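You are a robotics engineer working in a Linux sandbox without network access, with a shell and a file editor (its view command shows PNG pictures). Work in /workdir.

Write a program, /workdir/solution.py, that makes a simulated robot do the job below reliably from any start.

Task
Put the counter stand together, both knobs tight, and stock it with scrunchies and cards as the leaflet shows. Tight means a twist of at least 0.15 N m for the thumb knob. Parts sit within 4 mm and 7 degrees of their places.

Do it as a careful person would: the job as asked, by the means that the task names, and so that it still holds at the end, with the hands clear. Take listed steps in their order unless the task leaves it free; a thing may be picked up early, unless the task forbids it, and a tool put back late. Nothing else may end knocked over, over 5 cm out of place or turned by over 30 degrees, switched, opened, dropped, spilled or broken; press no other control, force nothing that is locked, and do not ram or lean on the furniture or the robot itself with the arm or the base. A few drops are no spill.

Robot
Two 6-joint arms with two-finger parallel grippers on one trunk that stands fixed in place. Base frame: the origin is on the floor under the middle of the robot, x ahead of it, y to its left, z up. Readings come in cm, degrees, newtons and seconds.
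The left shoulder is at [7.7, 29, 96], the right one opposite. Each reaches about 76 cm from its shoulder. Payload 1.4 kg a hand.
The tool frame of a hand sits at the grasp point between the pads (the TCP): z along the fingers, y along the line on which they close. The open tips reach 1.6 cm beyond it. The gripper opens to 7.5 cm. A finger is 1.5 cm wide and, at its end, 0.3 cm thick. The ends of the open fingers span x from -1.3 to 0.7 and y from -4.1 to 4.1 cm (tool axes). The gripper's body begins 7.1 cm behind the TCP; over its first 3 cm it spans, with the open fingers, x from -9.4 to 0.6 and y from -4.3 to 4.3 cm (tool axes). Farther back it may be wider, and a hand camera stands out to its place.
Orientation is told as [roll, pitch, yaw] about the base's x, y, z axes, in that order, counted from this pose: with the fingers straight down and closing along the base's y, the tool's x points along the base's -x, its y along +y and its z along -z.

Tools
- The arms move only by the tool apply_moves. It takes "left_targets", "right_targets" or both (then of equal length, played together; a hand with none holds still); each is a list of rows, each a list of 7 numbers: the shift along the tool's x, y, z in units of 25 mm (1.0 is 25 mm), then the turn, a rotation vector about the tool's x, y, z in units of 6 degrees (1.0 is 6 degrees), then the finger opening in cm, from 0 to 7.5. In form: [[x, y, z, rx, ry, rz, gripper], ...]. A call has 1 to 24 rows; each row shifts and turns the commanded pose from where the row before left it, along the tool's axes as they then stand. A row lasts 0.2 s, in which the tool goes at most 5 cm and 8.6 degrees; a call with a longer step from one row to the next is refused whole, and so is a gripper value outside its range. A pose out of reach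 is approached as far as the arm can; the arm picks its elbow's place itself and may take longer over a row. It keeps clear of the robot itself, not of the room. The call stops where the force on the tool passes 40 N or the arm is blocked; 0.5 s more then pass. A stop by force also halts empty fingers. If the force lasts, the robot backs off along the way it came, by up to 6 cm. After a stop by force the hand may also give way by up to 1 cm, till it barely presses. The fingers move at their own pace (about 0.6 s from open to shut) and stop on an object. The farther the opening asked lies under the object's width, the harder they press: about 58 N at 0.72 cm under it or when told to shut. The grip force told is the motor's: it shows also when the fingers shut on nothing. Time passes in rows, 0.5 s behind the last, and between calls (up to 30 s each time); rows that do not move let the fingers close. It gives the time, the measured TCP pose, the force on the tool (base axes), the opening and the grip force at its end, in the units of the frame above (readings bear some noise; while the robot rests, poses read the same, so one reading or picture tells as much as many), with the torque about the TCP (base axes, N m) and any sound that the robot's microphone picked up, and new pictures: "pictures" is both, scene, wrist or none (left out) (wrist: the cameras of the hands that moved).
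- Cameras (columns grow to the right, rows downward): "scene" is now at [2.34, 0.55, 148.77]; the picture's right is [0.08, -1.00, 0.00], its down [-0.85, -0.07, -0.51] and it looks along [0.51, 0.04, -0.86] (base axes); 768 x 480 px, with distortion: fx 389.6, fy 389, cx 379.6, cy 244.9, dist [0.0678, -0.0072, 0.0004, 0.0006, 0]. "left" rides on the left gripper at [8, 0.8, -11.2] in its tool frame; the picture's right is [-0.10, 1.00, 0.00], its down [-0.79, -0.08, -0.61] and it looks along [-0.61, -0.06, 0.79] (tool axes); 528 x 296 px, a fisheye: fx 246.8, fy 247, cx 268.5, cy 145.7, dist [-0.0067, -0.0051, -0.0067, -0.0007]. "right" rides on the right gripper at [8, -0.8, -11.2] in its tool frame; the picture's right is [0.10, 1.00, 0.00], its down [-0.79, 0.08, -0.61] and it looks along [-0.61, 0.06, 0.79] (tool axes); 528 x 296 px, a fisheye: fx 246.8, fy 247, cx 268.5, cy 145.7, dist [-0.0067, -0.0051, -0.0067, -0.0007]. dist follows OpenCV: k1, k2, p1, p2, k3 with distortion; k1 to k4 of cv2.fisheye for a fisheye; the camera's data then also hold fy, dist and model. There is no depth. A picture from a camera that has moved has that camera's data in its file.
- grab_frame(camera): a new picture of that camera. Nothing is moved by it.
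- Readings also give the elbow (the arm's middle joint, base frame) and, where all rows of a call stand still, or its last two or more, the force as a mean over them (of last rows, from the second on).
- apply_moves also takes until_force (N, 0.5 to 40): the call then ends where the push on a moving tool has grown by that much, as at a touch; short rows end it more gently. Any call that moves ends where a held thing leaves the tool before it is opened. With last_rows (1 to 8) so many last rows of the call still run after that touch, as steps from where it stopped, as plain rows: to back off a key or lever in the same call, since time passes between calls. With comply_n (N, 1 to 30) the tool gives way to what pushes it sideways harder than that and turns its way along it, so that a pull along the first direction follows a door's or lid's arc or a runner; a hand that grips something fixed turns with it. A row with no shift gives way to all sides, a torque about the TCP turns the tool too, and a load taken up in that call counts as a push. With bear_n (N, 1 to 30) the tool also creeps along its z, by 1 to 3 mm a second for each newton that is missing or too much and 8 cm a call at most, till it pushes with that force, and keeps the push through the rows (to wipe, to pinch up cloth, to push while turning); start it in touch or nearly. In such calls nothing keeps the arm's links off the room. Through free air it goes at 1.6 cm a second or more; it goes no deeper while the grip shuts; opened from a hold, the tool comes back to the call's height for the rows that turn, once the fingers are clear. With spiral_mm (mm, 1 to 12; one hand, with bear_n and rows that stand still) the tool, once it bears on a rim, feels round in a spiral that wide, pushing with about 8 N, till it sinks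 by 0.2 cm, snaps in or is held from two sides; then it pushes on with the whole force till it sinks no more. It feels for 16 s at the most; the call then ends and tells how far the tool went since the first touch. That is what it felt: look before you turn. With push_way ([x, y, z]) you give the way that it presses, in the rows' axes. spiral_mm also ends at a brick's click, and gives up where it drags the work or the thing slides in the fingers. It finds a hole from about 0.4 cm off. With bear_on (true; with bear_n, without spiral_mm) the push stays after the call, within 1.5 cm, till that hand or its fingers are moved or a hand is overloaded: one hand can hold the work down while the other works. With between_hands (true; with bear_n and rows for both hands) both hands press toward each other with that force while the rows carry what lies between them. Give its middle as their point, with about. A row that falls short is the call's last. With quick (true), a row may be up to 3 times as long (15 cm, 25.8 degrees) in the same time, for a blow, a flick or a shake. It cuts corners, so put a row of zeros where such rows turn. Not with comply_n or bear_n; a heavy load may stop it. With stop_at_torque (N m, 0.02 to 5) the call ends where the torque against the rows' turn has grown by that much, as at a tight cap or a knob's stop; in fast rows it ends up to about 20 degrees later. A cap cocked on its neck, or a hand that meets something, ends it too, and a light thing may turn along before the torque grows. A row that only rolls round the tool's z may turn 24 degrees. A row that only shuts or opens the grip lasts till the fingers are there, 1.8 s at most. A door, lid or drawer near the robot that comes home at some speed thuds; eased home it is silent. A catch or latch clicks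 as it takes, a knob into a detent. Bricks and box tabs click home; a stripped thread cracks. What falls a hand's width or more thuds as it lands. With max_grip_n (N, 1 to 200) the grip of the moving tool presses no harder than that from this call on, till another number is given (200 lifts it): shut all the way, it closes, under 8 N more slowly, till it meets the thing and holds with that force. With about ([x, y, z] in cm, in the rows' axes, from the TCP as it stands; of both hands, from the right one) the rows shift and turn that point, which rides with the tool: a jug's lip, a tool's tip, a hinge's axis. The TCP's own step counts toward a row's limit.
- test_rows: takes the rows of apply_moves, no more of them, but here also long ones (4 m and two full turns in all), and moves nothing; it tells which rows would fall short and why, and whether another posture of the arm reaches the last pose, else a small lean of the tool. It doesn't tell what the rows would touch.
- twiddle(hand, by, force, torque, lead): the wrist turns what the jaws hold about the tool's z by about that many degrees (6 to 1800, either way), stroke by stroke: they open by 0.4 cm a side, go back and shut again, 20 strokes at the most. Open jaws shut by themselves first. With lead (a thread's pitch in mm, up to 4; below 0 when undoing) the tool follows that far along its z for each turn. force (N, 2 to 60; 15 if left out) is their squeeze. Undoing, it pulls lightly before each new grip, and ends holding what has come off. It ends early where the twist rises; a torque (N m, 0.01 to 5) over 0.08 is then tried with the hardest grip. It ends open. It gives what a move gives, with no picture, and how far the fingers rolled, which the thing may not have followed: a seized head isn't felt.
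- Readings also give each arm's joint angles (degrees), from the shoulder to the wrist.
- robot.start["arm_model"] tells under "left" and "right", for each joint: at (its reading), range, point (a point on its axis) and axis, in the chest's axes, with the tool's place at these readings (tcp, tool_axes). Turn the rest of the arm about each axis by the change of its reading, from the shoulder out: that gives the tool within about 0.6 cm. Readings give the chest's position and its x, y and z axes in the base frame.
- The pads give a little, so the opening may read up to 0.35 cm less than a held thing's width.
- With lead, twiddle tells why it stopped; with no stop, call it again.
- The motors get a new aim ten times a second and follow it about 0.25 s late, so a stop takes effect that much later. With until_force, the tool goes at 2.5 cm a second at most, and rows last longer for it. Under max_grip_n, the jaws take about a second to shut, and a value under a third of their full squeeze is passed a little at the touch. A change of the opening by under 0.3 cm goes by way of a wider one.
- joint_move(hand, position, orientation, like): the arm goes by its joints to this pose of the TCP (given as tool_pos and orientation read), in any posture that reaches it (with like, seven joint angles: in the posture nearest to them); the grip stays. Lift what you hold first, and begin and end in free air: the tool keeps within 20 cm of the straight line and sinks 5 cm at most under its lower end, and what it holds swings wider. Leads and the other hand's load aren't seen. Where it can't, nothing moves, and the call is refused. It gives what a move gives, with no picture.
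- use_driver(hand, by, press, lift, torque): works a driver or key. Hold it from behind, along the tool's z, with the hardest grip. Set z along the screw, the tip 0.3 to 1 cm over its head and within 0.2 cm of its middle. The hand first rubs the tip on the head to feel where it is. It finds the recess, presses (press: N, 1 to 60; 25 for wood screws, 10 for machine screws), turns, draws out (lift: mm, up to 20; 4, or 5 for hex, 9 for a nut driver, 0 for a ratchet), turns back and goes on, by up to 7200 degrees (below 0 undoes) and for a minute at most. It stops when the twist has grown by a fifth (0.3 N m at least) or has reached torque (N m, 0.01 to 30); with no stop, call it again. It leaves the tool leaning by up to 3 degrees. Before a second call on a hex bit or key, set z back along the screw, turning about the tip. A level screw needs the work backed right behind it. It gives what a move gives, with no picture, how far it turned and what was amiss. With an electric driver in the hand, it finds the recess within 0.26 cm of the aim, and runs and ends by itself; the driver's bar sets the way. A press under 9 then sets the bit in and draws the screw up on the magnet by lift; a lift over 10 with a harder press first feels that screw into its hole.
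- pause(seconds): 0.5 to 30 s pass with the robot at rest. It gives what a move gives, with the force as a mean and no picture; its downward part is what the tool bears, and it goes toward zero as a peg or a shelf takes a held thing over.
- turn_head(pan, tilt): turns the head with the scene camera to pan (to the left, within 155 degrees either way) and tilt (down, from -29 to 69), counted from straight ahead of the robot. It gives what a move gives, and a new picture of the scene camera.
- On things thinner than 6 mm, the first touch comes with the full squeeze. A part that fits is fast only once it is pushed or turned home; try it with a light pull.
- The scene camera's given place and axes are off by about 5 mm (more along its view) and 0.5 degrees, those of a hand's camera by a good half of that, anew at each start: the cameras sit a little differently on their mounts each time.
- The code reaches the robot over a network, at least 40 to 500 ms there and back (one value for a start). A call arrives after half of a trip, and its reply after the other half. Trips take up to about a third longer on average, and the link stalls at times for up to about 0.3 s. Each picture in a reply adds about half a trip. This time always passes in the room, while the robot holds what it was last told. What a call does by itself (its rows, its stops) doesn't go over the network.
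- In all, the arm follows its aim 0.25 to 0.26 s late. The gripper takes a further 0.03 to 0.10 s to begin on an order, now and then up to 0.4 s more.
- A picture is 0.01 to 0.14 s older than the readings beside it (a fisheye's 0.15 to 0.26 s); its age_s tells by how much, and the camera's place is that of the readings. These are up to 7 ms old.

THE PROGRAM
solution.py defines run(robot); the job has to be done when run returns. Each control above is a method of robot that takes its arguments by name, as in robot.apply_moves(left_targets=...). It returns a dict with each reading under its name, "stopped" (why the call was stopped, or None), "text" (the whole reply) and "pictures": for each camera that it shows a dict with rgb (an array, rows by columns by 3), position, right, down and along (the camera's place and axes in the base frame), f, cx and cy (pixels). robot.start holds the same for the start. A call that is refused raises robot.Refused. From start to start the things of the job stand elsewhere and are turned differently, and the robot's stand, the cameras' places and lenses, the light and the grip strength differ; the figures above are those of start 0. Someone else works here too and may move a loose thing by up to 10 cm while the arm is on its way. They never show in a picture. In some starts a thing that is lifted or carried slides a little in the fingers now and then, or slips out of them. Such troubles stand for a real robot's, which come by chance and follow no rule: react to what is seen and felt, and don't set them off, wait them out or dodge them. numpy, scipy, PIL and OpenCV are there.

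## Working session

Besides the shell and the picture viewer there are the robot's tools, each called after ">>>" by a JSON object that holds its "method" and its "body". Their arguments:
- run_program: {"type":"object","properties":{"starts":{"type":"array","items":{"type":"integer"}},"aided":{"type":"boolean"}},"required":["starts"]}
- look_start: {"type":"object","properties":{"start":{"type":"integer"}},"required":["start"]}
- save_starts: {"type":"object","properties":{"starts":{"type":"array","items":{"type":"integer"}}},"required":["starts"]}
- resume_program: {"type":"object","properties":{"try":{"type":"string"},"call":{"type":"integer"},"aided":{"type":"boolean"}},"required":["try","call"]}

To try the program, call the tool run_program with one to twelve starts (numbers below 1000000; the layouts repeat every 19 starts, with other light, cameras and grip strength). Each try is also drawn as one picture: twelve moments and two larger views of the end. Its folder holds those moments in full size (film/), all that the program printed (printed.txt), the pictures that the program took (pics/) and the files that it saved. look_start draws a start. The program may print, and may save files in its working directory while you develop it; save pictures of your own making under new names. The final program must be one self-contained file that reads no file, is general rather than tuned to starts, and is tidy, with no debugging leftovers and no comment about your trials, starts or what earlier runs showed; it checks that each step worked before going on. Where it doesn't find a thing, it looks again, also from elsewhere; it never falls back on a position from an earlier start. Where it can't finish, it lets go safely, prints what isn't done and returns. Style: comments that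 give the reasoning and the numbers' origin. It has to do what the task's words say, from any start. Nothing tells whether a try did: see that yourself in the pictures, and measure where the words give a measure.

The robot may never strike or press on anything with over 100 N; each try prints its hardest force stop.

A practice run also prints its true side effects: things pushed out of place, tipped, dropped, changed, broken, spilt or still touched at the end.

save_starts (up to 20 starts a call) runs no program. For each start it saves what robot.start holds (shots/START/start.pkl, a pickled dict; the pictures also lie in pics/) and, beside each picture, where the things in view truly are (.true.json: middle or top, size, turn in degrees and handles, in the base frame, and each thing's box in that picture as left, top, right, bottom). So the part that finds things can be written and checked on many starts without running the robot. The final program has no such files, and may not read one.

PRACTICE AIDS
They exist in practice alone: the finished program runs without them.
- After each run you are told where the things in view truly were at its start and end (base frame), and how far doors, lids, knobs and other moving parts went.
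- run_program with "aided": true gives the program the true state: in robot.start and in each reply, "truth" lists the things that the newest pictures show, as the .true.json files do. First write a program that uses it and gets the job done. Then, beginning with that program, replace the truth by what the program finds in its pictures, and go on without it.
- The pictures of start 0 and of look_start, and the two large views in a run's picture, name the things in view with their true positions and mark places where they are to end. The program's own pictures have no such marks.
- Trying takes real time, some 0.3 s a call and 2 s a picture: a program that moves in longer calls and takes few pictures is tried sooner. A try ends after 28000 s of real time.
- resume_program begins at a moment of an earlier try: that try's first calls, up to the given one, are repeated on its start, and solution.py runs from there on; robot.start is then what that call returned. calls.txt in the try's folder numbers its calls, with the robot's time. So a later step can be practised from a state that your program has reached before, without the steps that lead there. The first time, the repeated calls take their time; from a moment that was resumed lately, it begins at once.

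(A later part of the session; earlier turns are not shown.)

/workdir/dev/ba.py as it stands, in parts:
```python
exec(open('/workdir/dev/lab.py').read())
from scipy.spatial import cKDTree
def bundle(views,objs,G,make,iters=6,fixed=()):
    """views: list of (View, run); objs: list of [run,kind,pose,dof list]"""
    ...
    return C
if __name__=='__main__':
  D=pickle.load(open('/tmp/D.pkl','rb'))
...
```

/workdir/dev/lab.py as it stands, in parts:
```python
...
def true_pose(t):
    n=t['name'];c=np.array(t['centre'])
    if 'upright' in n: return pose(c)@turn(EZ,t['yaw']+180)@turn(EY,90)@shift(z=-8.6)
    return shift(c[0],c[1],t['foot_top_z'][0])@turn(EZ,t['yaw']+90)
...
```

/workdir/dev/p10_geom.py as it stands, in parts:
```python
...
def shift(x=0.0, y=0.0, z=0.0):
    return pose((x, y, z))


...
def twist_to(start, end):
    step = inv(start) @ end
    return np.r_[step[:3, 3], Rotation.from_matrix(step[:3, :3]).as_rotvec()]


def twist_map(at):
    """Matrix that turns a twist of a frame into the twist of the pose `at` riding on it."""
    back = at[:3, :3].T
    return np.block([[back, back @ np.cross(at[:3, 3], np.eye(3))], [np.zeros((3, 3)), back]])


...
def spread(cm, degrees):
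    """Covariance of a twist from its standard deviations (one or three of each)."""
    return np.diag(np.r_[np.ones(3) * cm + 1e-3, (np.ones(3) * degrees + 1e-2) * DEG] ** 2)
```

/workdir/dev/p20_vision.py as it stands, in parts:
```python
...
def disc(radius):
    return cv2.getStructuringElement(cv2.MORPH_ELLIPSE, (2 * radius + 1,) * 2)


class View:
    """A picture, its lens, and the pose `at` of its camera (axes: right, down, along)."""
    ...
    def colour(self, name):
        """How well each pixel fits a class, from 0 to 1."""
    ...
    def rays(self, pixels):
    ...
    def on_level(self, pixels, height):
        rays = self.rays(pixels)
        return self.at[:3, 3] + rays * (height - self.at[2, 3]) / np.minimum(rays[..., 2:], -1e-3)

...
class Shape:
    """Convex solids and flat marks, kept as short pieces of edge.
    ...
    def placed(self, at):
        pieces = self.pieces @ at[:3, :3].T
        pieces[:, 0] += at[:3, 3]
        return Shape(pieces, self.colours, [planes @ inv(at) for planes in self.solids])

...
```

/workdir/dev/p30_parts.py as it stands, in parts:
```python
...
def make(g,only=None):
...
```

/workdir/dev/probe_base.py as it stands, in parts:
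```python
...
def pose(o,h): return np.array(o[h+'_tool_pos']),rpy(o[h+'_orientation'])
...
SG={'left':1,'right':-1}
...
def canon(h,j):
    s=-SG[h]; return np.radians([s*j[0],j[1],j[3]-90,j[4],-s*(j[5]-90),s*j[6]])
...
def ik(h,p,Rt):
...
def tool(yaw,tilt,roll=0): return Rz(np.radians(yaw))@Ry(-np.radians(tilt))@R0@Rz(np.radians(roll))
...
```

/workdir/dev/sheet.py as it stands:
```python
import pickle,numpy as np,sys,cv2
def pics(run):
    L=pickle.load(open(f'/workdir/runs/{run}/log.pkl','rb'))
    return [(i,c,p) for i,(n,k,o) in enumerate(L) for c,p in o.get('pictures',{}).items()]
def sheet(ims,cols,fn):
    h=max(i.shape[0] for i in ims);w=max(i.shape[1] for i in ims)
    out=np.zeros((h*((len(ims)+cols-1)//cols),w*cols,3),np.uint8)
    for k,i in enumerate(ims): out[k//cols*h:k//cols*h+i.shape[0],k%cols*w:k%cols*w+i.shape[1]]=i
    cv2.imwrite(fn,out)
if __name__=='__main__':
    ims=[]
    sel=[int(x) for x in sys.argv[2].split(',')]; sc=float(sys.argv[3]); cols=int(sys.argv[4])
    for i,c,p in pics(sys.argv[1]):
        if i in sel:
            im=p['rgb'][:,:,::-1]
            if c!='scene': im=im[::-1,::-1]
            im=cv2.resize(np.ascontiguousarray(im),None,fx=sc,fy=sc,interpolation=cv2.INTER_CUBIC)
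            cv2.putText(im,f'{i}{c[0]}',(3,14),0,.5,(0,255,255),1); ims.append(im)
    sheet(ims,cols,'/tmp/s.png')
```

>>> {"method": "run_program", "body": {"starts": [2,4,11,18], "aided": true}}

```text
start 2: the program ran to its end; ended at 155 s after 91 calls; force stops 0; side effects: none; picture: runs/004_start2/film.png
truly, at the start (base frame, cm): stand plinth middle [58.5, 2.9, 75.3], turned -91.0 degrees; stand upright middle [34.8, 21.4, 74.8], turned 108.0 degrees; scrunchie post middle [48.4, 18.4, 78.4], turned -80.0 degrees; stand upright middle [42.7, 19.6, 74.8], turned 81.0 degrees; scrunchie post middle [49.3, 8.5, 78.4], turned -81.0 degrees; hook rail middle [43.8, -7.4, 75.3], turned -89.0 degrees; header card middle [56.9, -30.8, 77.6], turned -89.0 degrees; hang card middle [48.4, -35.1, 78.8], turned -89.0 degrees; hang card middle [41.6, -26.9, 78.8], turned -89.0 degrees; hang card middle [41.8, -35.3, 78.8], turned -89.0 degrees; hang card middle [48.2, -26.7, 78.8], turned -89.0 degrees; stand scrunchie middle [56.2, 52.5, 74.7], turned -40.0 degrees; stand scrunchie middle [38.3, 36.2, 74.7], turned -157.0 degrees; stand scrunchie middle [71.6, 34.3, 74.7], turned -112.0 degrees; stand scrunchie middle [46.5, 48.5, 74.7], turned -1.0 degrees; stand scrunchie middle [73.7, 47.8, 74.7], turned -117.0 degrees
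truly, at the end (base frame, cm): stand plinth middle [58.5, 2.9, 75.3], turned -91.0 degrees; stand upright middle [34.8, 21.4, 74.8], turned 108.0 degrees; scrunchie post middle [48.4, 18.4, 78.4], turned -80.0 degrees; stand upright middle [42.7, 19.6, 74.8], turned 81.0 degrees; scrunchie post middle [49.3, 8.5, 78.4], turned -81.0 degrees; hook rail middle [43.8, -7.4, 75.3], turned -89.0 degrees; header card middle [56.9, -30.8, 77.6], turned -89.0 degrees; hang card middle [48.4, -35.1, 78.8], turned -89.0 degrees; hang card middle [41.6, -26.9, 78.8], turned -89.0 degrees; hang card middle [41.8, -35.3, 78.8], turned -89.0 degrees; hang card middle [48.2, -26.7, 78.8], turned -89.0 degrees; stand scrunchie middle [56.2, 52.5, 74.7], turned -40.0 degrees; stand scrunchie middle [38.3, 36.2, 74.7], turned -157.0 degrees; stand scrunchie middle [71.6, 34.3, 74.7], turned -112.0 degrees; stand scrunchie middle [46.5, 48.5, 74.7], turned -1.0 degrees; stand scrunchie middle [73.7, 47.8, 74.7], turned -117.0 degrees

start 4: the program ran to its end; ended at 173 s after 91 calls; force stops 0; side effects: none; picture: runs/004_start4/film.png
truly, at the start (base frame, cm): stand plinth middle [54.0, 4.5, 75.3], turned -93.0 degrees; stand upright middle [25.3, 19.3, 74.8], turned 73.0 degrees; scrunchie post middle [43.8, 23.8, 78.4], turned -94.0 degrees; stand upright middle [31.9, 22.5, 74.8], turned 92.0 degrees; scrunchie post middle [43.1, 16.4, 78.4], turned -73.0 degrees; hook rail middle [32.2, -5.5, 75.3], turned -124.0 degrees; header card middle [59.5, -29.1, 77.6], turned -75.0 degrees; hang card middle [52.2, -35.4, 78.8], turned -75.0 degrees; hang card middle [43.7, -29.0, 78.8], turned -75.0 degrees; hang card middle [45.8, -37.1, 78.8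], turned -75.0 degrees; hang card middle [50.1, -27.3, 78.8], turned -75.0 degrees; stand scrunchie middle [63.7, 54.0, 74.7], turned -54.0 degrees; stand scrunchie middle [53.0, 43.1, 74.7], turned 10.0 degrees; stand scrunchie middle [43.6, 35.5, 74.7], turned -14.0 degrees; stand scrunchie middle [27.4, 49.1, 74.7], turned -57.0 degrees; stand scrunchie middle [55.0, 33.5, 74.7], turned -137.0 degrees
truly, at the end (base frame, cm): stand plinth middle [54.0, 4.5, 75.3], turned -93.0 degrees; stand upright middle [25.3, 19.3, 74.8], turned 73.0 degrees; scrunchie post middle [43.8, 23.8, 78.4], turned -94.0 degrees; stand upright middle [31.9, 22.5, 74.8], turned 92.0 degrees; scrunchie post middle [43.1, 16.4, 78.4], turned -73.0 degrees; hook rail middle [32.2, -5.5, 75.3], turned -124.0 degrees; header card middle [59.5, -29.1, 77.6], turned -75.0 degrees; hang card middle [52.2, -35.4, 78.8], turned -75.0 degrees; hang card middle [43.7, -29.0, 78.8], turned -75.0 degrees; hang card middle [45.8, -37.1, 78.8], turned -75.0 degrees; hang card middle [50.1, -27.3, 78.8], turned -75.0 degrees; stand scrunchie middle [63.7, 54.0, 74.7], turned -54.0 degrees; stand scrunchie middle [53.0, 43.1, 74.7], turned 10.0 degrees; stand scrunchie middle [43.6, 35.5, 74.7], turned -14.0 degrees; stand scrunchie middle [27.4, 49.1, 74.7], turned -57.0 degrees; stand scrunchie middle [55.0, 33.5, 74.7], turned -137.0 degrees

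start 11: the program ran to its end; ended at 161 s after 91 calls; force stops 0; side effects: none; picture: runs/004_start11/film.png
truly, at the start (base frame, cm): stand plinth middle [58.8, -0.4, 75.3], turned -92.0 degrees; stand upright middle [31.7, 17.4, 74.8], turned 87.0 degrees; scrunchie post middle [45.8, 17.8, 78.4], turned -91.0 degrees; stand upright middle [38.5, 16.1, 74.8], turned 106.0 degrees; scrunchie post middle [47.7, 3.8, 78.4], turned -94.0 degrees; hook rail middle [40.6, -9.7, 75.3], turned -90.0 degrees; header card middle [57.8, -32.9, 77.6], turned -87.0 degrees; hang card middle [49.4, -37.6, 78.8], turned -87.0 degrees; hang card middle [42.3, -29.6, 78.8], turned -87.0 degrees; hang card middle [42.8, -38.0, 78.8], turned -87.0 degrees; hang card middle [48.9, -29.2, 78.8], turned -87.0 degrees; stand scrunchie middle [39.9, 30.2, 74.7], turned 70.0 degrees; stand scrunchie middle [64.8, 26.3, 74.7], turned 3.0 degrees; stand scrunchie middle [71.3, 41.8, 74.7], turned 74.0 degrees; stand scrunchie middle [36.8, 45.5, 74.7], turned -39.0 degrees; stand scrunchie middle [54.4, 48.5, 74.7], turned -121.0 degrees
truly, at the end (base frame, cm): stand plinth middle [58.8, -0.4, 75.3], turned -92.0 degrees; stand upright middle [31.7, 17.4, 74.8], turned 87.0 degrees; scrunchie post middle [45.8, 17.8, 78.4], turned -91.0 degrees; stand upright middle [38.5, 16.1, 74.8], turned 106.0 degrees; scrunchie post middle [47.7, 3.8, 78.4], turned -94.0 degrees; hook rail middle [40.6, -9.7, 75.3], turned -90.0 degrees; header card middle [57.8, -32.9, 77.6], turned -87.0 degrees; hang card middle [49.4, -37.6, 78.8], turned -87.0 degrees; hang card middle [42.3, -29.6, 78.8], turned -87.0 degrees; hang card middle [42.8, -38.0, 78.8],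 turned -87.0 degrees; hang card middle [48.9, -29.2, 78.8], turned -87.0 degrees; stand scrunchie middle [39.9, 30.2, 74.7], turned 70.0 degrees; stand scrunchie middle [64.8, 26.3, 74.7], turned 3.0 degrees; stand scrunchie middle [71.3, 41.8, 74.7], turned 74.0 degrees; stand scrunchie middle [36.8, 45.5, 74.7], turned -39.0 degrees; stand scrunchie middle [54.4, 48.5, 74.7], turned -121.0 degrees

start 18: the program ran to its end; ended at 208 s after 91 calls; force stops 0; side effects: none; picture: runs/004_start18/film.png
truly, at the start (base frame, cm): stand plinth middle [59.7, -0.5, 75.3], turned -89.0 degrees; stand upright middle [29.0, 10.9, 74.8], turned 78.0 degrees; scrunchie post middle [48.2, 4.2, 78.4], turned -86.0 degrees; stand upright middle [37.4, 14.8, 74.8], turned 80.0 degrees; scrunchie post middle [48.3, 8.4, 78.4], turned -86.0 degrees; hook rail middle [38.3, -10.0, 75.3], turned -90.0 degrees; header card middle [56.6, -35.6, 77.6], turned -88.0 degrees; hang card middle [48.1, -40.2, 78.8], turned -88.0 degrees; hang card middle [41.2, -32.1, 78.8], turned -88.0 degrees; hang card middle [41.5, -40.5, 78.8], turned -88.0 degrees; hang card middle [47.8, -31.8, 78.8], turned -88.0 degrees; stand scrunchie middle [37.2, 42.2, 74.7], turned 72.0 degrees; stand scrunchie middle [75.7, 35.2, 74.7], turned 23.0 degrees; stand scrunchie middle [73.0, 25.0, 74.7], turned 152.0 degrees; stand scrunchie middle [33.7, 29.9, 74.7], turned 168.0 degrees; stand scrunchie middle [63.0, 36.5, 74.7], turned -173.0 degrees
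truly, at the end (base frame, cm): stand plinth middle [59.7, -0.5, 75.3], turned -89.0 degrees; stand upright middle [29.0, 10.9, 74.8], turned 78.0 degrees; scrunchie post middle [48.2, 4.2, 78.4], turned -86.0 degrees; stand upright middle [37.4, 14.8, 74.8], turned 80.0 degrees; scrunchie post middle [48.3, 8.4, 78.4], turned -86.0 degrees; hook rail middle [38.3, -10.0, 75.3], turned -90.0 degrees; header card middle [56.6, -35.6, 77.6], turned -88.0 degrees; hang card middle [48.1, -40.2, 78.8], turned -88.0 degrees; hang card middle [41.2, -32.1, 78.8], turned -88.0 degrees; hang card middle [41.5, -40.5, 78.8], turned -88.0 degrees; hang card middle [47.8, -31.8, 78.8], turned -88.0 degrees; stand scrunchie middle [37.2, 42.2, 74.7], turned 72.0 degrees; stand scrunchie middle [75.7, 35.2, 74.7], turned 23.0 degrees; stand scrunchie middle [73.0, 25.0, 74.7], turned 152.0 degrees; stand scrunchie middle [33.7, 29.9, 74.7], turned 168.0 degrees; stand scrunchie middle [63.0, 36.5, 74.7], turned -173.0 degrees
```

```bash
cd /workdir/dev; cat > /tmp/a.py <<'EOF'
from probe_base import *
np.set_printoptions(precision=2,suppress=True,linewidth=200)
L=pickle.load(open('/workdir/runs/004_start2/log.pkl','rb'))
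h='left';last=np.zeros(6)
for n,k,o in L:
    if 'cmd' in o and h+'_targets' in k:
        qa=np.degrees(ik(h,*o['cmd'])); qm=np.degrees(canon(h,o[h+'_joint angles'])); p,R=pose(o,h)
        print(len(o['path']),np.round(qa-last,1),qm-qa,p-o['cmd'][0]); last=qa
EOF
python3 /tmp/a.py
```

```text
Traceback (most recent call last):
  File "/tmp/a.py", line 1, in <module>
    from probe_base import *
ModuleNotFoundError: No module named 'probe_base'
```

```bash
cd /workdir/dev; PYTHONPATH=. python3 /tmp/a.py | head -34; cat > /tmp/b.py <<'EOF'
__name__='x'
exec(open('/workdir/dev/ba.py').read())
g=pickle.load(open('/workdir/dev/ba1.0.pkl','rb'))[2]
S=make(g);views=[];objs=[];keep=[]
for st in (2,4,11,18):
    L=pickle.load(open(f'/workdir/runs/004_start{st}/log.pkl','rb')); sv=View(L[3][2]['pictures']['scene'])
    for t in L[0][2]['truth']:
        k=t['name'].split()[-1]; T=true_pose(t)
        if k=='rail': T=T@shift(x=2.7)
        if 'header' in t['name']: k='rack'; T=T@shift(x=-8.5,z=-.6)
        if k in S: objs.append([st,k,T,{'plinth':[5],'upright':[1,2,3],'post':[]}.get(k,[0,1,5])])
    W=sum([S[o[1]].placed(o[2]) for o in objs if o[0]==st and o[1]!='rack'],Shape())
    f=Fit([sv],W.placed(inv(sv.at)),sv.at,spread(.6,.5)); sv.at=sv.at@inv(f.at)@sv.at
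    for o in objs:
        if o[0]==st and o[1]=='rack': o[2]=Fit([sv],S['rack'],o[2],spread((1,1,0),(0,0,2))).at
    views.append((sv,st)); keep.append(None)
    W=sum([S[o[1]].placed(o[2]) for o in objs if o[0]==st],Shape())
    for h in('left','right'):
        P=[(i,o) for i,(n,k,o) in enumerate(L) if h in o.get('pictures',{}) and i>3]
        m=np.percentile([o['pictures'][h]['rgb'].max(2) for i,o in P],70,axis=0)<80
        m=cv2.dilate(cv2.morphologyEx(m.astype(np.uint8),cv2.MORPH_CLOSE,disc(5)),disc(4))
        for i,o in P:
            v=View(o['pictures'][h]); v.hidden|=m; tool=v.at@shift(z=13.7)
            f=Fit([v],W.placed(inv(tool)),tool,spread(.8,3)); v.at=tool@inv(f.at)@v.at
            v.cache={}
            if f.match<.7: print('poor',st,i,f.match); continue
            views.append((v,st)); keep.append(dict(st=st,h=h,i=i,o={k:x for k,x in o.items() if k not in('pictures','left','right')},told=v.told))
            for nm in('wood','white','dark','red','orange','green','blue'): v.colour(nm)
            v.rgb=v.chroma=v.light=None
C=bundle(views,objs,g,make,4)
out=[{**d,'at':v.at,'cov':C[6*i:6*i+6,6*i:6*i+6]} for i,((v,st),d) in enumerate(zip(views,keep)) if d]
pickle.dump((out,objs,g),open(f'/workdir/dev/ba4.pkl','wb'))
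EOF
time python3 /tmp/b.py
```

```text
poor 2 63 0.6206442364090217
poor 2 64 0.6117724734359435
poor 2 78 0.596285733235108
poor 2 79 0.6964977959686348
poor 2 87 0.6438982280433407
poor 2 88 0.6255762852761955
poor 4 22 0.6807286278775632
poor 4 46 0.6600541476585601
poor 4 76 0.6517189899293283
poor 4 90 0.6807378808304448
poor 11 49 0.6907007172883098
poor 11 75 0.6493940559266363
poor 18 49 0.6468796609517768
poor 18 52 0.6978712068241365
poor 18 53 0.6779739978746439
poor 18 66 0.6458007405418582
poor 18 75 0.6456715871262516
poor 18 77 0.6028684004638083
{'plinth': 0.14, 'upright': 0.25, 'post': 0.25, 'rail': 0.24, 'rack': 0.28}
pw=5.515(3) pz=2.577(7) sq=0.812(5) sqx=2.787(7) sqy=11.503(7) rr=0.796(4) rx=-1.825(7) ry=17.601(7) ul=14.652(16) uw=0.755(1) pr=0.770(2) ph=8.211(25) pt=0.602(19) pl=8.592(23) bw=1.182(2) bl=13.064(7) bz=1.549(7) gw=0.592(13) gl=7.265(19) gz=2.735(18) hr=0.342(5) hx=-0.015(8) hy=11.486(8) lx=-0.779(4) ls=0.998(1) lw=1.383(6) kr=1.196(577) k0=0.237(577) kz=1.846(577) cx=10.339(11) cy=7.894(15) cz=1.862(17)Traceback (most recent call last):
  File "/tmp/a.py", line 1, in <module>
    from probe_base import *
  File "/workdir/dev/probe_base.py", line 1, in <module>
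    import numpy as np, cv2, pickle, time, os
ModuleNotFoundError: No module named 'cv2'

real	1m1.034s
user	1m27.844s
sys	0m2.138s
```

```bash
cd /workdir/dev; python3 - < /tmp/a.py | head -30; cat > /tmp/c.py <<'EOF'
exec(open('/workdir/dev/lab.py').read())
import probe_base as pb
out,objs,g=pickle.load(open('/workdir/dev/ba4.pkl','rb'))
LINKS=[((0,0,0),EZ),((2,0,0),EY),((0,0,26.4),EY),((24.5,0,6),EY),((7.4,0,0),EZ),((0,0,0),EX)]
def chain(h,q):
    T=shift(6,30*pb.SG[h],96); F=[]
    for (o,a),x in zip(LINKS,q): T=T@pose(o,rot(a*x)); F.append(T)
    return F,T@pose((16.63,0,-4.4),pb.TZ)
def feats(h,q,which):
    F,T=chain(h,q)
    J=np.array([twist_map(inv(f)@T)@np.r_[0,0,0,a] for f,(o,a) in zip(F,LINKS)]).T
    ms=[(1,1.3,(0,0,13)),(2,1.0,(12,0,5)),(3,.45,(6,0,4)),(4,.4,(3,0,0)),(5,.7,(8,0,-.5))]
    tau=np.array([sum(np.cross(put(F[k],c)-F[j][:3,3],-EZ*m*.098)@(F[j][:3,:3]@LINKS[j][1]) for k,m,c in ms if k>=j) for j in range(6)])
    cols=[]
    if 'o' in which: cols.append(J*DEG*2)
    if 't' in which: cols.append(np.diag([.5,.5,.5,2*DEG,2*DEG,2*DEG]))
    if 'w' in which: cols.append(twist_map(inv(shift(45,0,80))@T)*[.5,.5,.5,.5*DEG,.5*DEG,.5*DEG])
    if 'g' in which: cols.append((J*tau*DEG*[0,.2,.2,.7,.7,.7])[:,1:5])
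    if 'b' in which: cols.append((J*np.tanh(tau/.1)*DEG*.5)[:,3:6])
    if 's' in which: cols.append(J*DEG*np.sin(q-[0,.7,-.3,.7,0,0]))
    if 'c' in which: cols.append(J*DEG*(np.cos(q-[0,.7,-.3,.7,0,0])-1))
    if 'r' in which: cols.append(np.r_[np.zeros((3,3)),T[:3,:3].T*2*DEG])
    if 'k' in which: cols+= [twist_map(inv(f)@T)*[.15,.15,.15,.5*DEG,.5*DEG,.5*DEG] for f in F[:5]]
    return np.concatenate(cols,1),T,J
if __name__=='__main__':
 for which in('otw','otwg','otwgb','otws','otwsc','otwgsc','otwr','otwk','otwgbsc','otwgbsck'):
    E=[]
    for st in(2,4,11,18):
        for h in pb.SG:
            A=[];b=[];W=[]
            for d in out:
                if d['st']==st and d['h']==h:
                    q=pb.canon(h,d['o'][h+'_joint angles']); a,T,J=feats(h,q,which)
                    cam=inv(T)@d['told']; M=twist_map(inv(cam))
                    A.append(a); b.append(twist_to(T,d['at']@inv(cam))); W.append(np.linalg.inv(M@d['cov']@M.T+spread(.08,.2)))
            H=np.eye(A[0].shape[1])+sum(a.T@w@a for a,w in zip(A,W)); r=sum(a.T@w@y for a,w,y in zip(A,W,b))
            for a,w,y in zip(A,W,b): E.append(y-a@np.linalg.solve(H-a.T@w@a,r-a.T@w@y))
            if which=='otwgbsc':
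                x=np.linalg.solve(H,r); print(st,h,'o',x[:6]*2,'t',x[6:9]*.5,x[9:12]*2,'g',x[18:22],'b',x[22:25],'s',x[25:31])
    print(which,np.sqrt(np.mean(np.square(E),0))*[1,1,1,57,57,57])
EOF
python3 /tmp/c.py
```

```text
14 [ -4.9  53.3 -49.8  84.5 -19.3  92.9] [ 0.26 -1.3   1.53 -0.82  0.4  -0.26] [-0.07  0.34  0.38]
6 [-12.4 -40.5  71.5 -44.9   9.9 -43.7] [ 0.17  0.5  -0.12  0.07 -0.38  0.19] [-0.03 -0.   -0.28]
4 [ 16.9   0.7 -11.   18.6  -2.7  40.3] [ 0.02 -0.05  1.44 -0.82  0.53 -0.46] [-0.43  0.13 -0.67]
6 [-21.5   9.2  -2.4 -17.8  -8.8 -44.2] [-0.05  0.04 -0.21  0.62  0.38  0.44] [-0.11  0.15  0.03]
6 [ 12.  -12.1   6.3  18.2  16.6 -17.8] [-0.13  0.7  -0.6  -0.2  -0.27  0.74] [ 0.36 -0.17 -0.11]
5 [-14.1  20.1 -18.9  -3.    2.1 -33.7] [-0.09 -1.1   1.33 -0.3  -0.29  0.32] [-0.41  0.08  0.18]
1 [ 0.4 -0.1 -0.2  0.4  0.2  0.4] [-0.18 -0.87  1.28 -0.68 -0.45 -0.02] [-0.3  -0.12  0.06]
1 [-0.4 -0.3  1.5 -1.2 -0.  -0.8] [-0.03 -0.58 -0.25  0.02 -0.24  0.36] [ 0.16 -0.13  0.52]
1 [ 0.2  0.8 -2.   0.7  0.2  0.2] [-0.01 -0.62  0.62 -0.01 -0.43  0.25] [-0.26 -0.03  0.17]
1 [ 0.2 -0.7  1.  -0.  -0.5  0.1] [-0.06  0.1  -0.32 -0.   -0.16  0.2 ] [ 0.13 -0.15  0.1 ]
1 [-0.9  0.2  0.   0.3  0.8 -0.4] [ 0.36 -0.08 -0.25 -0.23 -0.33  0.5 ] [0.34 0.07 0.19]
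1 [ 0.3  1.2 -2.2  0.9 -0.3 -0.8] [ 0.2  -0.79  0.62 -0.24 -0.15  0.39] [-0.06  0.13  0.27]
1 [ 0.4 -0.5  0.4 -0.7  0.3  1.9] [-0.06 -0.31  0.1   0.23 -0.12 -0.44] [-0.15 -0.06  0.15]
4 [ -7.1 -12.    9.2   2.8  -0.1  16.7] [ 0.47  0.74 -0.17 -0.55 -0.   -0.32] [ 0.36  0.07 -0.35]
12 [-11.4  19.1 -17.3   1.8  13.2 -97.9] [ 0.38 -1.05  0.8  -0.34 -0.4   0.51] [0.01 0.22 0.43]
15 [ 22.6 -18.5  19.7  -7.4 -25.5 127.9] [-0.22  0.86 -0.49  0.44  0.52 -0.56] [-0.04 -0.02 -0.33]
4 [ -6.6   5.5 -10.   15.4  13.7   6.3] [ 0.31 -0.66  0.75 -0.44 -0.49 -0.24] [-0.1   0.11  0.07]
20 [  -4.1    1.7   -0.6   -3.3    3.2 -152.7] [ 0.29 -0.46  0.17  0.24 -0.38  0.57] [-0.11  0.16  0.21]
18 [ 40.3 -26.5  43.4 -31.8 -29.6 157.8] [-0.4   0.54 -0.26  0.11  0.74 -0.49] [-0.01 -0.06 -0.2 ]
7 [-0.2 -0.5  1.3 -1.2  0.2 -0.4] [ 0.15  0.32 -0.13 -0.14 -0.07 -0.1 ] [ 0.08  0.05 -0.09]
7 [ 1.6  0.6 -0.7  1.2 -1.3  1.6] [-0.09  0.1   0.17 -0.13  0.13 -0.15] [-0.05 -0.07 -0.12]
7 [-0.9  1.  -0.8 -0.4  0.1 -0.4] [-0.07 -0.1   0.18  0.21 -0.   -0.17] [-0.19 -0.08 -0.05]
7 [-1.4 -1.1  0.2 -0.1  1.2 -2. ] [ 0.    0.5  -0.13 -0.01 -0.07 -0.28] [-0.01 -0.04 -0.16]
7 [ 0.4 -0.8 -0.2  1.3  0.4  0.4] [-0.05  0.34 -0.06 -0.26  0.   -0.09] [ 0.06 -0.04 -0.14]
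7 [ 1.2  1.8 -2.2  2.  -1.4  1.8] [-0.01 -0.01  0.08  0.07  0.   -0.03] [-0.06  0.   -0.05]
7 [-0.9 -1.5  3.3 -2.6  1.4 -2. ] [-0.01  0.21 -0.33  0.28  0.11  0.18] [ 0.03  0.06 -0.02]
8 [-51.7  10.6 -16.9  -2.5  30.  -45.1] [ 0.09 -0.66  0.42  0.58 -0.52  0.3 ] [-0.34  0.24  0.09]
10 [ 12.5  15.4 -27.6  25.7   2.7 -59.4] [-0.01 -0.77  0.6  -0.34 -0.47  0.72] [-0.17 -0.08  0.27]
13 [ 12.3  10.4 -20.2  15.4 -11.2 105.4] [-0.24 -0.46  0.04  0.02  0.52 -0.48] [-0.06 -0.01  0.34]
9 [  8.4 -29.5  44.7 -26.6  -5.  -48.9] [-0.27  1.07 -0.88  0.65  0.38  0.26] [ 0.15 -0.07 -0.18]
otw [0.13 0.11 0.09 0.17 0.24 0.17]
otwg [0.13 0.1  0.08 0.16 0.21 0.16]
otwgb [0.12 0.1  0.08 0.17 0.2  0.16]
otws [0.12 0.09 0.08 0.16 0.21 0.17]
otwsc [0.13 0.09 0.07 0.17 0.22 0.18]
otwgsc [0.13 0.09 0.07 0.17 0.22 0.18]
otwr [0.13 0.1  0.1  0.17 0.23 0.17]
otwk [0.12 0.1  0.09 0.18 0.24 0.16]
2 left o [-0.09  0.52  0.27  2.36  0.94  0.43] t [ 0.   -0.3  -0.39] [ 0.16 -0.38  0.8 ] g [-0.07 -0.15  0.5   0.05] b [0.63 0.19 0.02] s [-0.44  0.26 -0.05  0.07 -0.24 -0.15]
2 right o [ 0.05  1.52 -1.37  2.27  0.83  0.75] t [ 0.55  0.05 -0.46] [-0.17  0.19  0.69] g [ 0.01 -0.63  1.32 -0.24] b [1.4  0.45 0.15] s [-1.34  0.26 -0.53  0.17  0.43 -0.29]
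4 left o [0.14 0.42 0.32 2.45 0.06 1.3 ] t [-0.05  0.03 -0.11] [-0.26  0.03  1.26] g [ 0.11 -0.47  0.52  0.02] b [0.42 0.22 0.24] s [-0.48 -0.19 -0.11 -0.18 -0.18 -0.15]
4 right o [ 0.59 -0.4   0.73 -0.27 -2.11  1.52] t [-0.07  0.12  0.24] [-0.02 -0.45  1.37] g [0.1  0.05 0.37 0.14] b [0.27 0.08 0.05] s [-0.28  0.13 -0.3  -0.62 -0.22 -0.03]
11 left o [-0.56 -0.14  0.07 -0.68  0.95  1.34] t [ 0.4  -0.15 -0.67] [ 0.22 -0.2   1.53] g [ 0.09 -0.1   0.3   0.05] b [ 0.38  0.3  -0.03] s [ 0.45  0.09 -0.03 -0.12 -0.14 -0.02]
11 right o [-0.34  0.9  -0.01  3.12 -0.17 -0.29] t [-0.15  0.39 -0.  ] [ 0.01 -0.21 -0.78] g [-0.06 -0.33  0.53  0.25] b [ 0.52  0.11 -0.  ] s [-0.47  0.12  0.05  0.14 -0.25 -0.07]
18 left o [ 0.49 -0.47 -0.39  0.34 -1.13  0.69] t [-0.08  0.02  0.04] [-0.09 -0.09  0.67] g [ 0.26  0.18  0.44 -0.08] b [ 0.45  0.57 -0.33] s [-0.09 -0.12 -0.14 -0.24  0.28 -0.07]
18 right o [-0.08  0.06 -0.18  0.27  0.21  0.59] t [-0.51  0.25  0.06] [-0.01 -0.31  0.28] g [0.12 0.13 0.21 0.36] b [ 0.01  0.11 -0.  ] s [-0.15  0.06 -0.2  -0.45 -0.26  0.09]
otwgbsc [0.13 0.08 0.07 0.17 0.22 0.18]
otwgbsck [0.13 0.09 0.07 0.17 0.21 0.18]
```

```bash
cd /workdir/dev; cat > /tmp/a.py <<'EOF'
exec(open('/workdir/dev/lab.py').read())
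D=pickle.load(open('/tmp/D.pkl','rb'))
def get(st,i):
    d=[d for d in D if d['st']==st and d['i']==i][0]; v=View(d['o']['pictures'][d['h']]); v.at=d['at']; return v
def fl(p): return np.array([527,295.])-p
for st,i,p in((8,24,(264,152)),(8,19,(110,85)),(8,19,(60,108)),(8,19,(58,165)),(8,19,(50,228)),(8,25,(60,100)),(8,25,(80,130))):
    v=get(st,i); d=v.rays(fl(p)); c=v.at[:3,3]
    print(st,i,c,[c+d*(x-c[0])/d[0] for x in (16,17,18)])
def tri(obs):
    A=np.zeros((3,3));b=np.zeros(3)
    for st,i,p in obs:
        v=get(st,i); d=v.rays(fl(p)); M=np.eye(3)-np.outer(d,d); A+=M; b+=M@v.at[:3,3]
    return np.linalg.solve(A,b)
s=pickle.load(open('/workdir/shots/5/start.pkl','rb')); sv=View(s['pictures']['scene'])
print('foot',sv.on_level([[361,170],[485,191]],74))
v=get(5,12); d=v.rays(fl((337,72))); e=sv.rays(np.array([519,83.])); t=np.linalg.lstsq(np.c_[d,-e],sv.at[:3,3]-v.at[:3,3],rcond=None)[0]; print('top right',v.at[:3,3]+d*t[0],sv.at[:3,3]+e*t[1])
for st in range(0,19,2):
    s=pickle.load(open(f'/workdir/shots/{st}/start.pkl','rb')); sv=View(s['pictures']['scene'])
    m=cv2.morphologyEx((sv.colour('table')>.7).astype(np.uint8),cv2.MORPH_OPEN,disc(4)); P=sv.on_level(np.argwhere(m)[::7,::-1],74)
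    r=cv2.minAreaRect(P[:,:2].astype(np.float32)); print(st,np.round(r[0]),np.round(r[1]),round(r[2],1))
EOF
python3 /tmp/a.py
```

```text
8 24 [ 12.47 -10.59  85.46] [array([ 16.  , -10.44,  84.25]), array([ 17.  , -10.4 ,  83.91]), array([ 18.  , -10.36,  83.56])]
8 19 [ 28.47 -56.61  92.03] [array([ 16.  , -23.64,  87.23]), array([ 17.  , -26.29,  87.62]), array([ 18.  , -28.93,  88.  ])]
8 19 [ 28.47 -56.61  92.03] [array([ 16.  , -37.45,  87.71]), array([ 17.  , -38.99,  88.06]), array([ 18.  , -40.53,  88.4 ])]
8 19 [ 28.47 -56.61  92.03] [array([ 16.  , -39.64,  83.44]), array([ 17.  , -41.  ,  84.12]), array([ 18.  , -42.36,  84.81])]
8 19 [ 28.47 -56.61  92.03] [array([ 16.  , -43.83,  80.15]), array([ 17.  , -44.86,  81.1 ]), array([ 18.  , -45.88,  82.06])]
8 25 [ 34.64 -35.44  90.51] [array([ 16.  , -20.78,  83.78]), array([ 17.  , -21.57,  84.14]), array([ 18.  , -22.36,  84.5 ])]
8 25 [ 34.64 -35.44  90.51] [array([ 16.  , -19.19,  79.76]), array([ 17.  , -20.06,  80.33]), array([ 18.  , -20.94,  80.91])]
foot [[ 72.02  21.11  74.  ]
 [ 70.2  -21.81  74.  ]]
top right [ 94.01 -17.92 102.27] [ 90.17 -23.04  98.03]
0 [65. -4.] [131.  70.] 89.8
2 [65.  5.] [ 70. 131.] 0.1
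4 [54.  4.] [132.  70.] 89.8
6 [60. 10.] [132.  70.] 89.7
8 [50.  1.] [ 62. 131.] 0.5
10 [60.  4.] [133.  70.] 89.8
12 [57.  8.] [ 68. 126.] 0.2
14 [59.  5.] [ 69. 131.] 0.3
16 [65. -4.] [132.  70.] 89.6
18 [60.  1.] [ 69. 131.] 0.3
```

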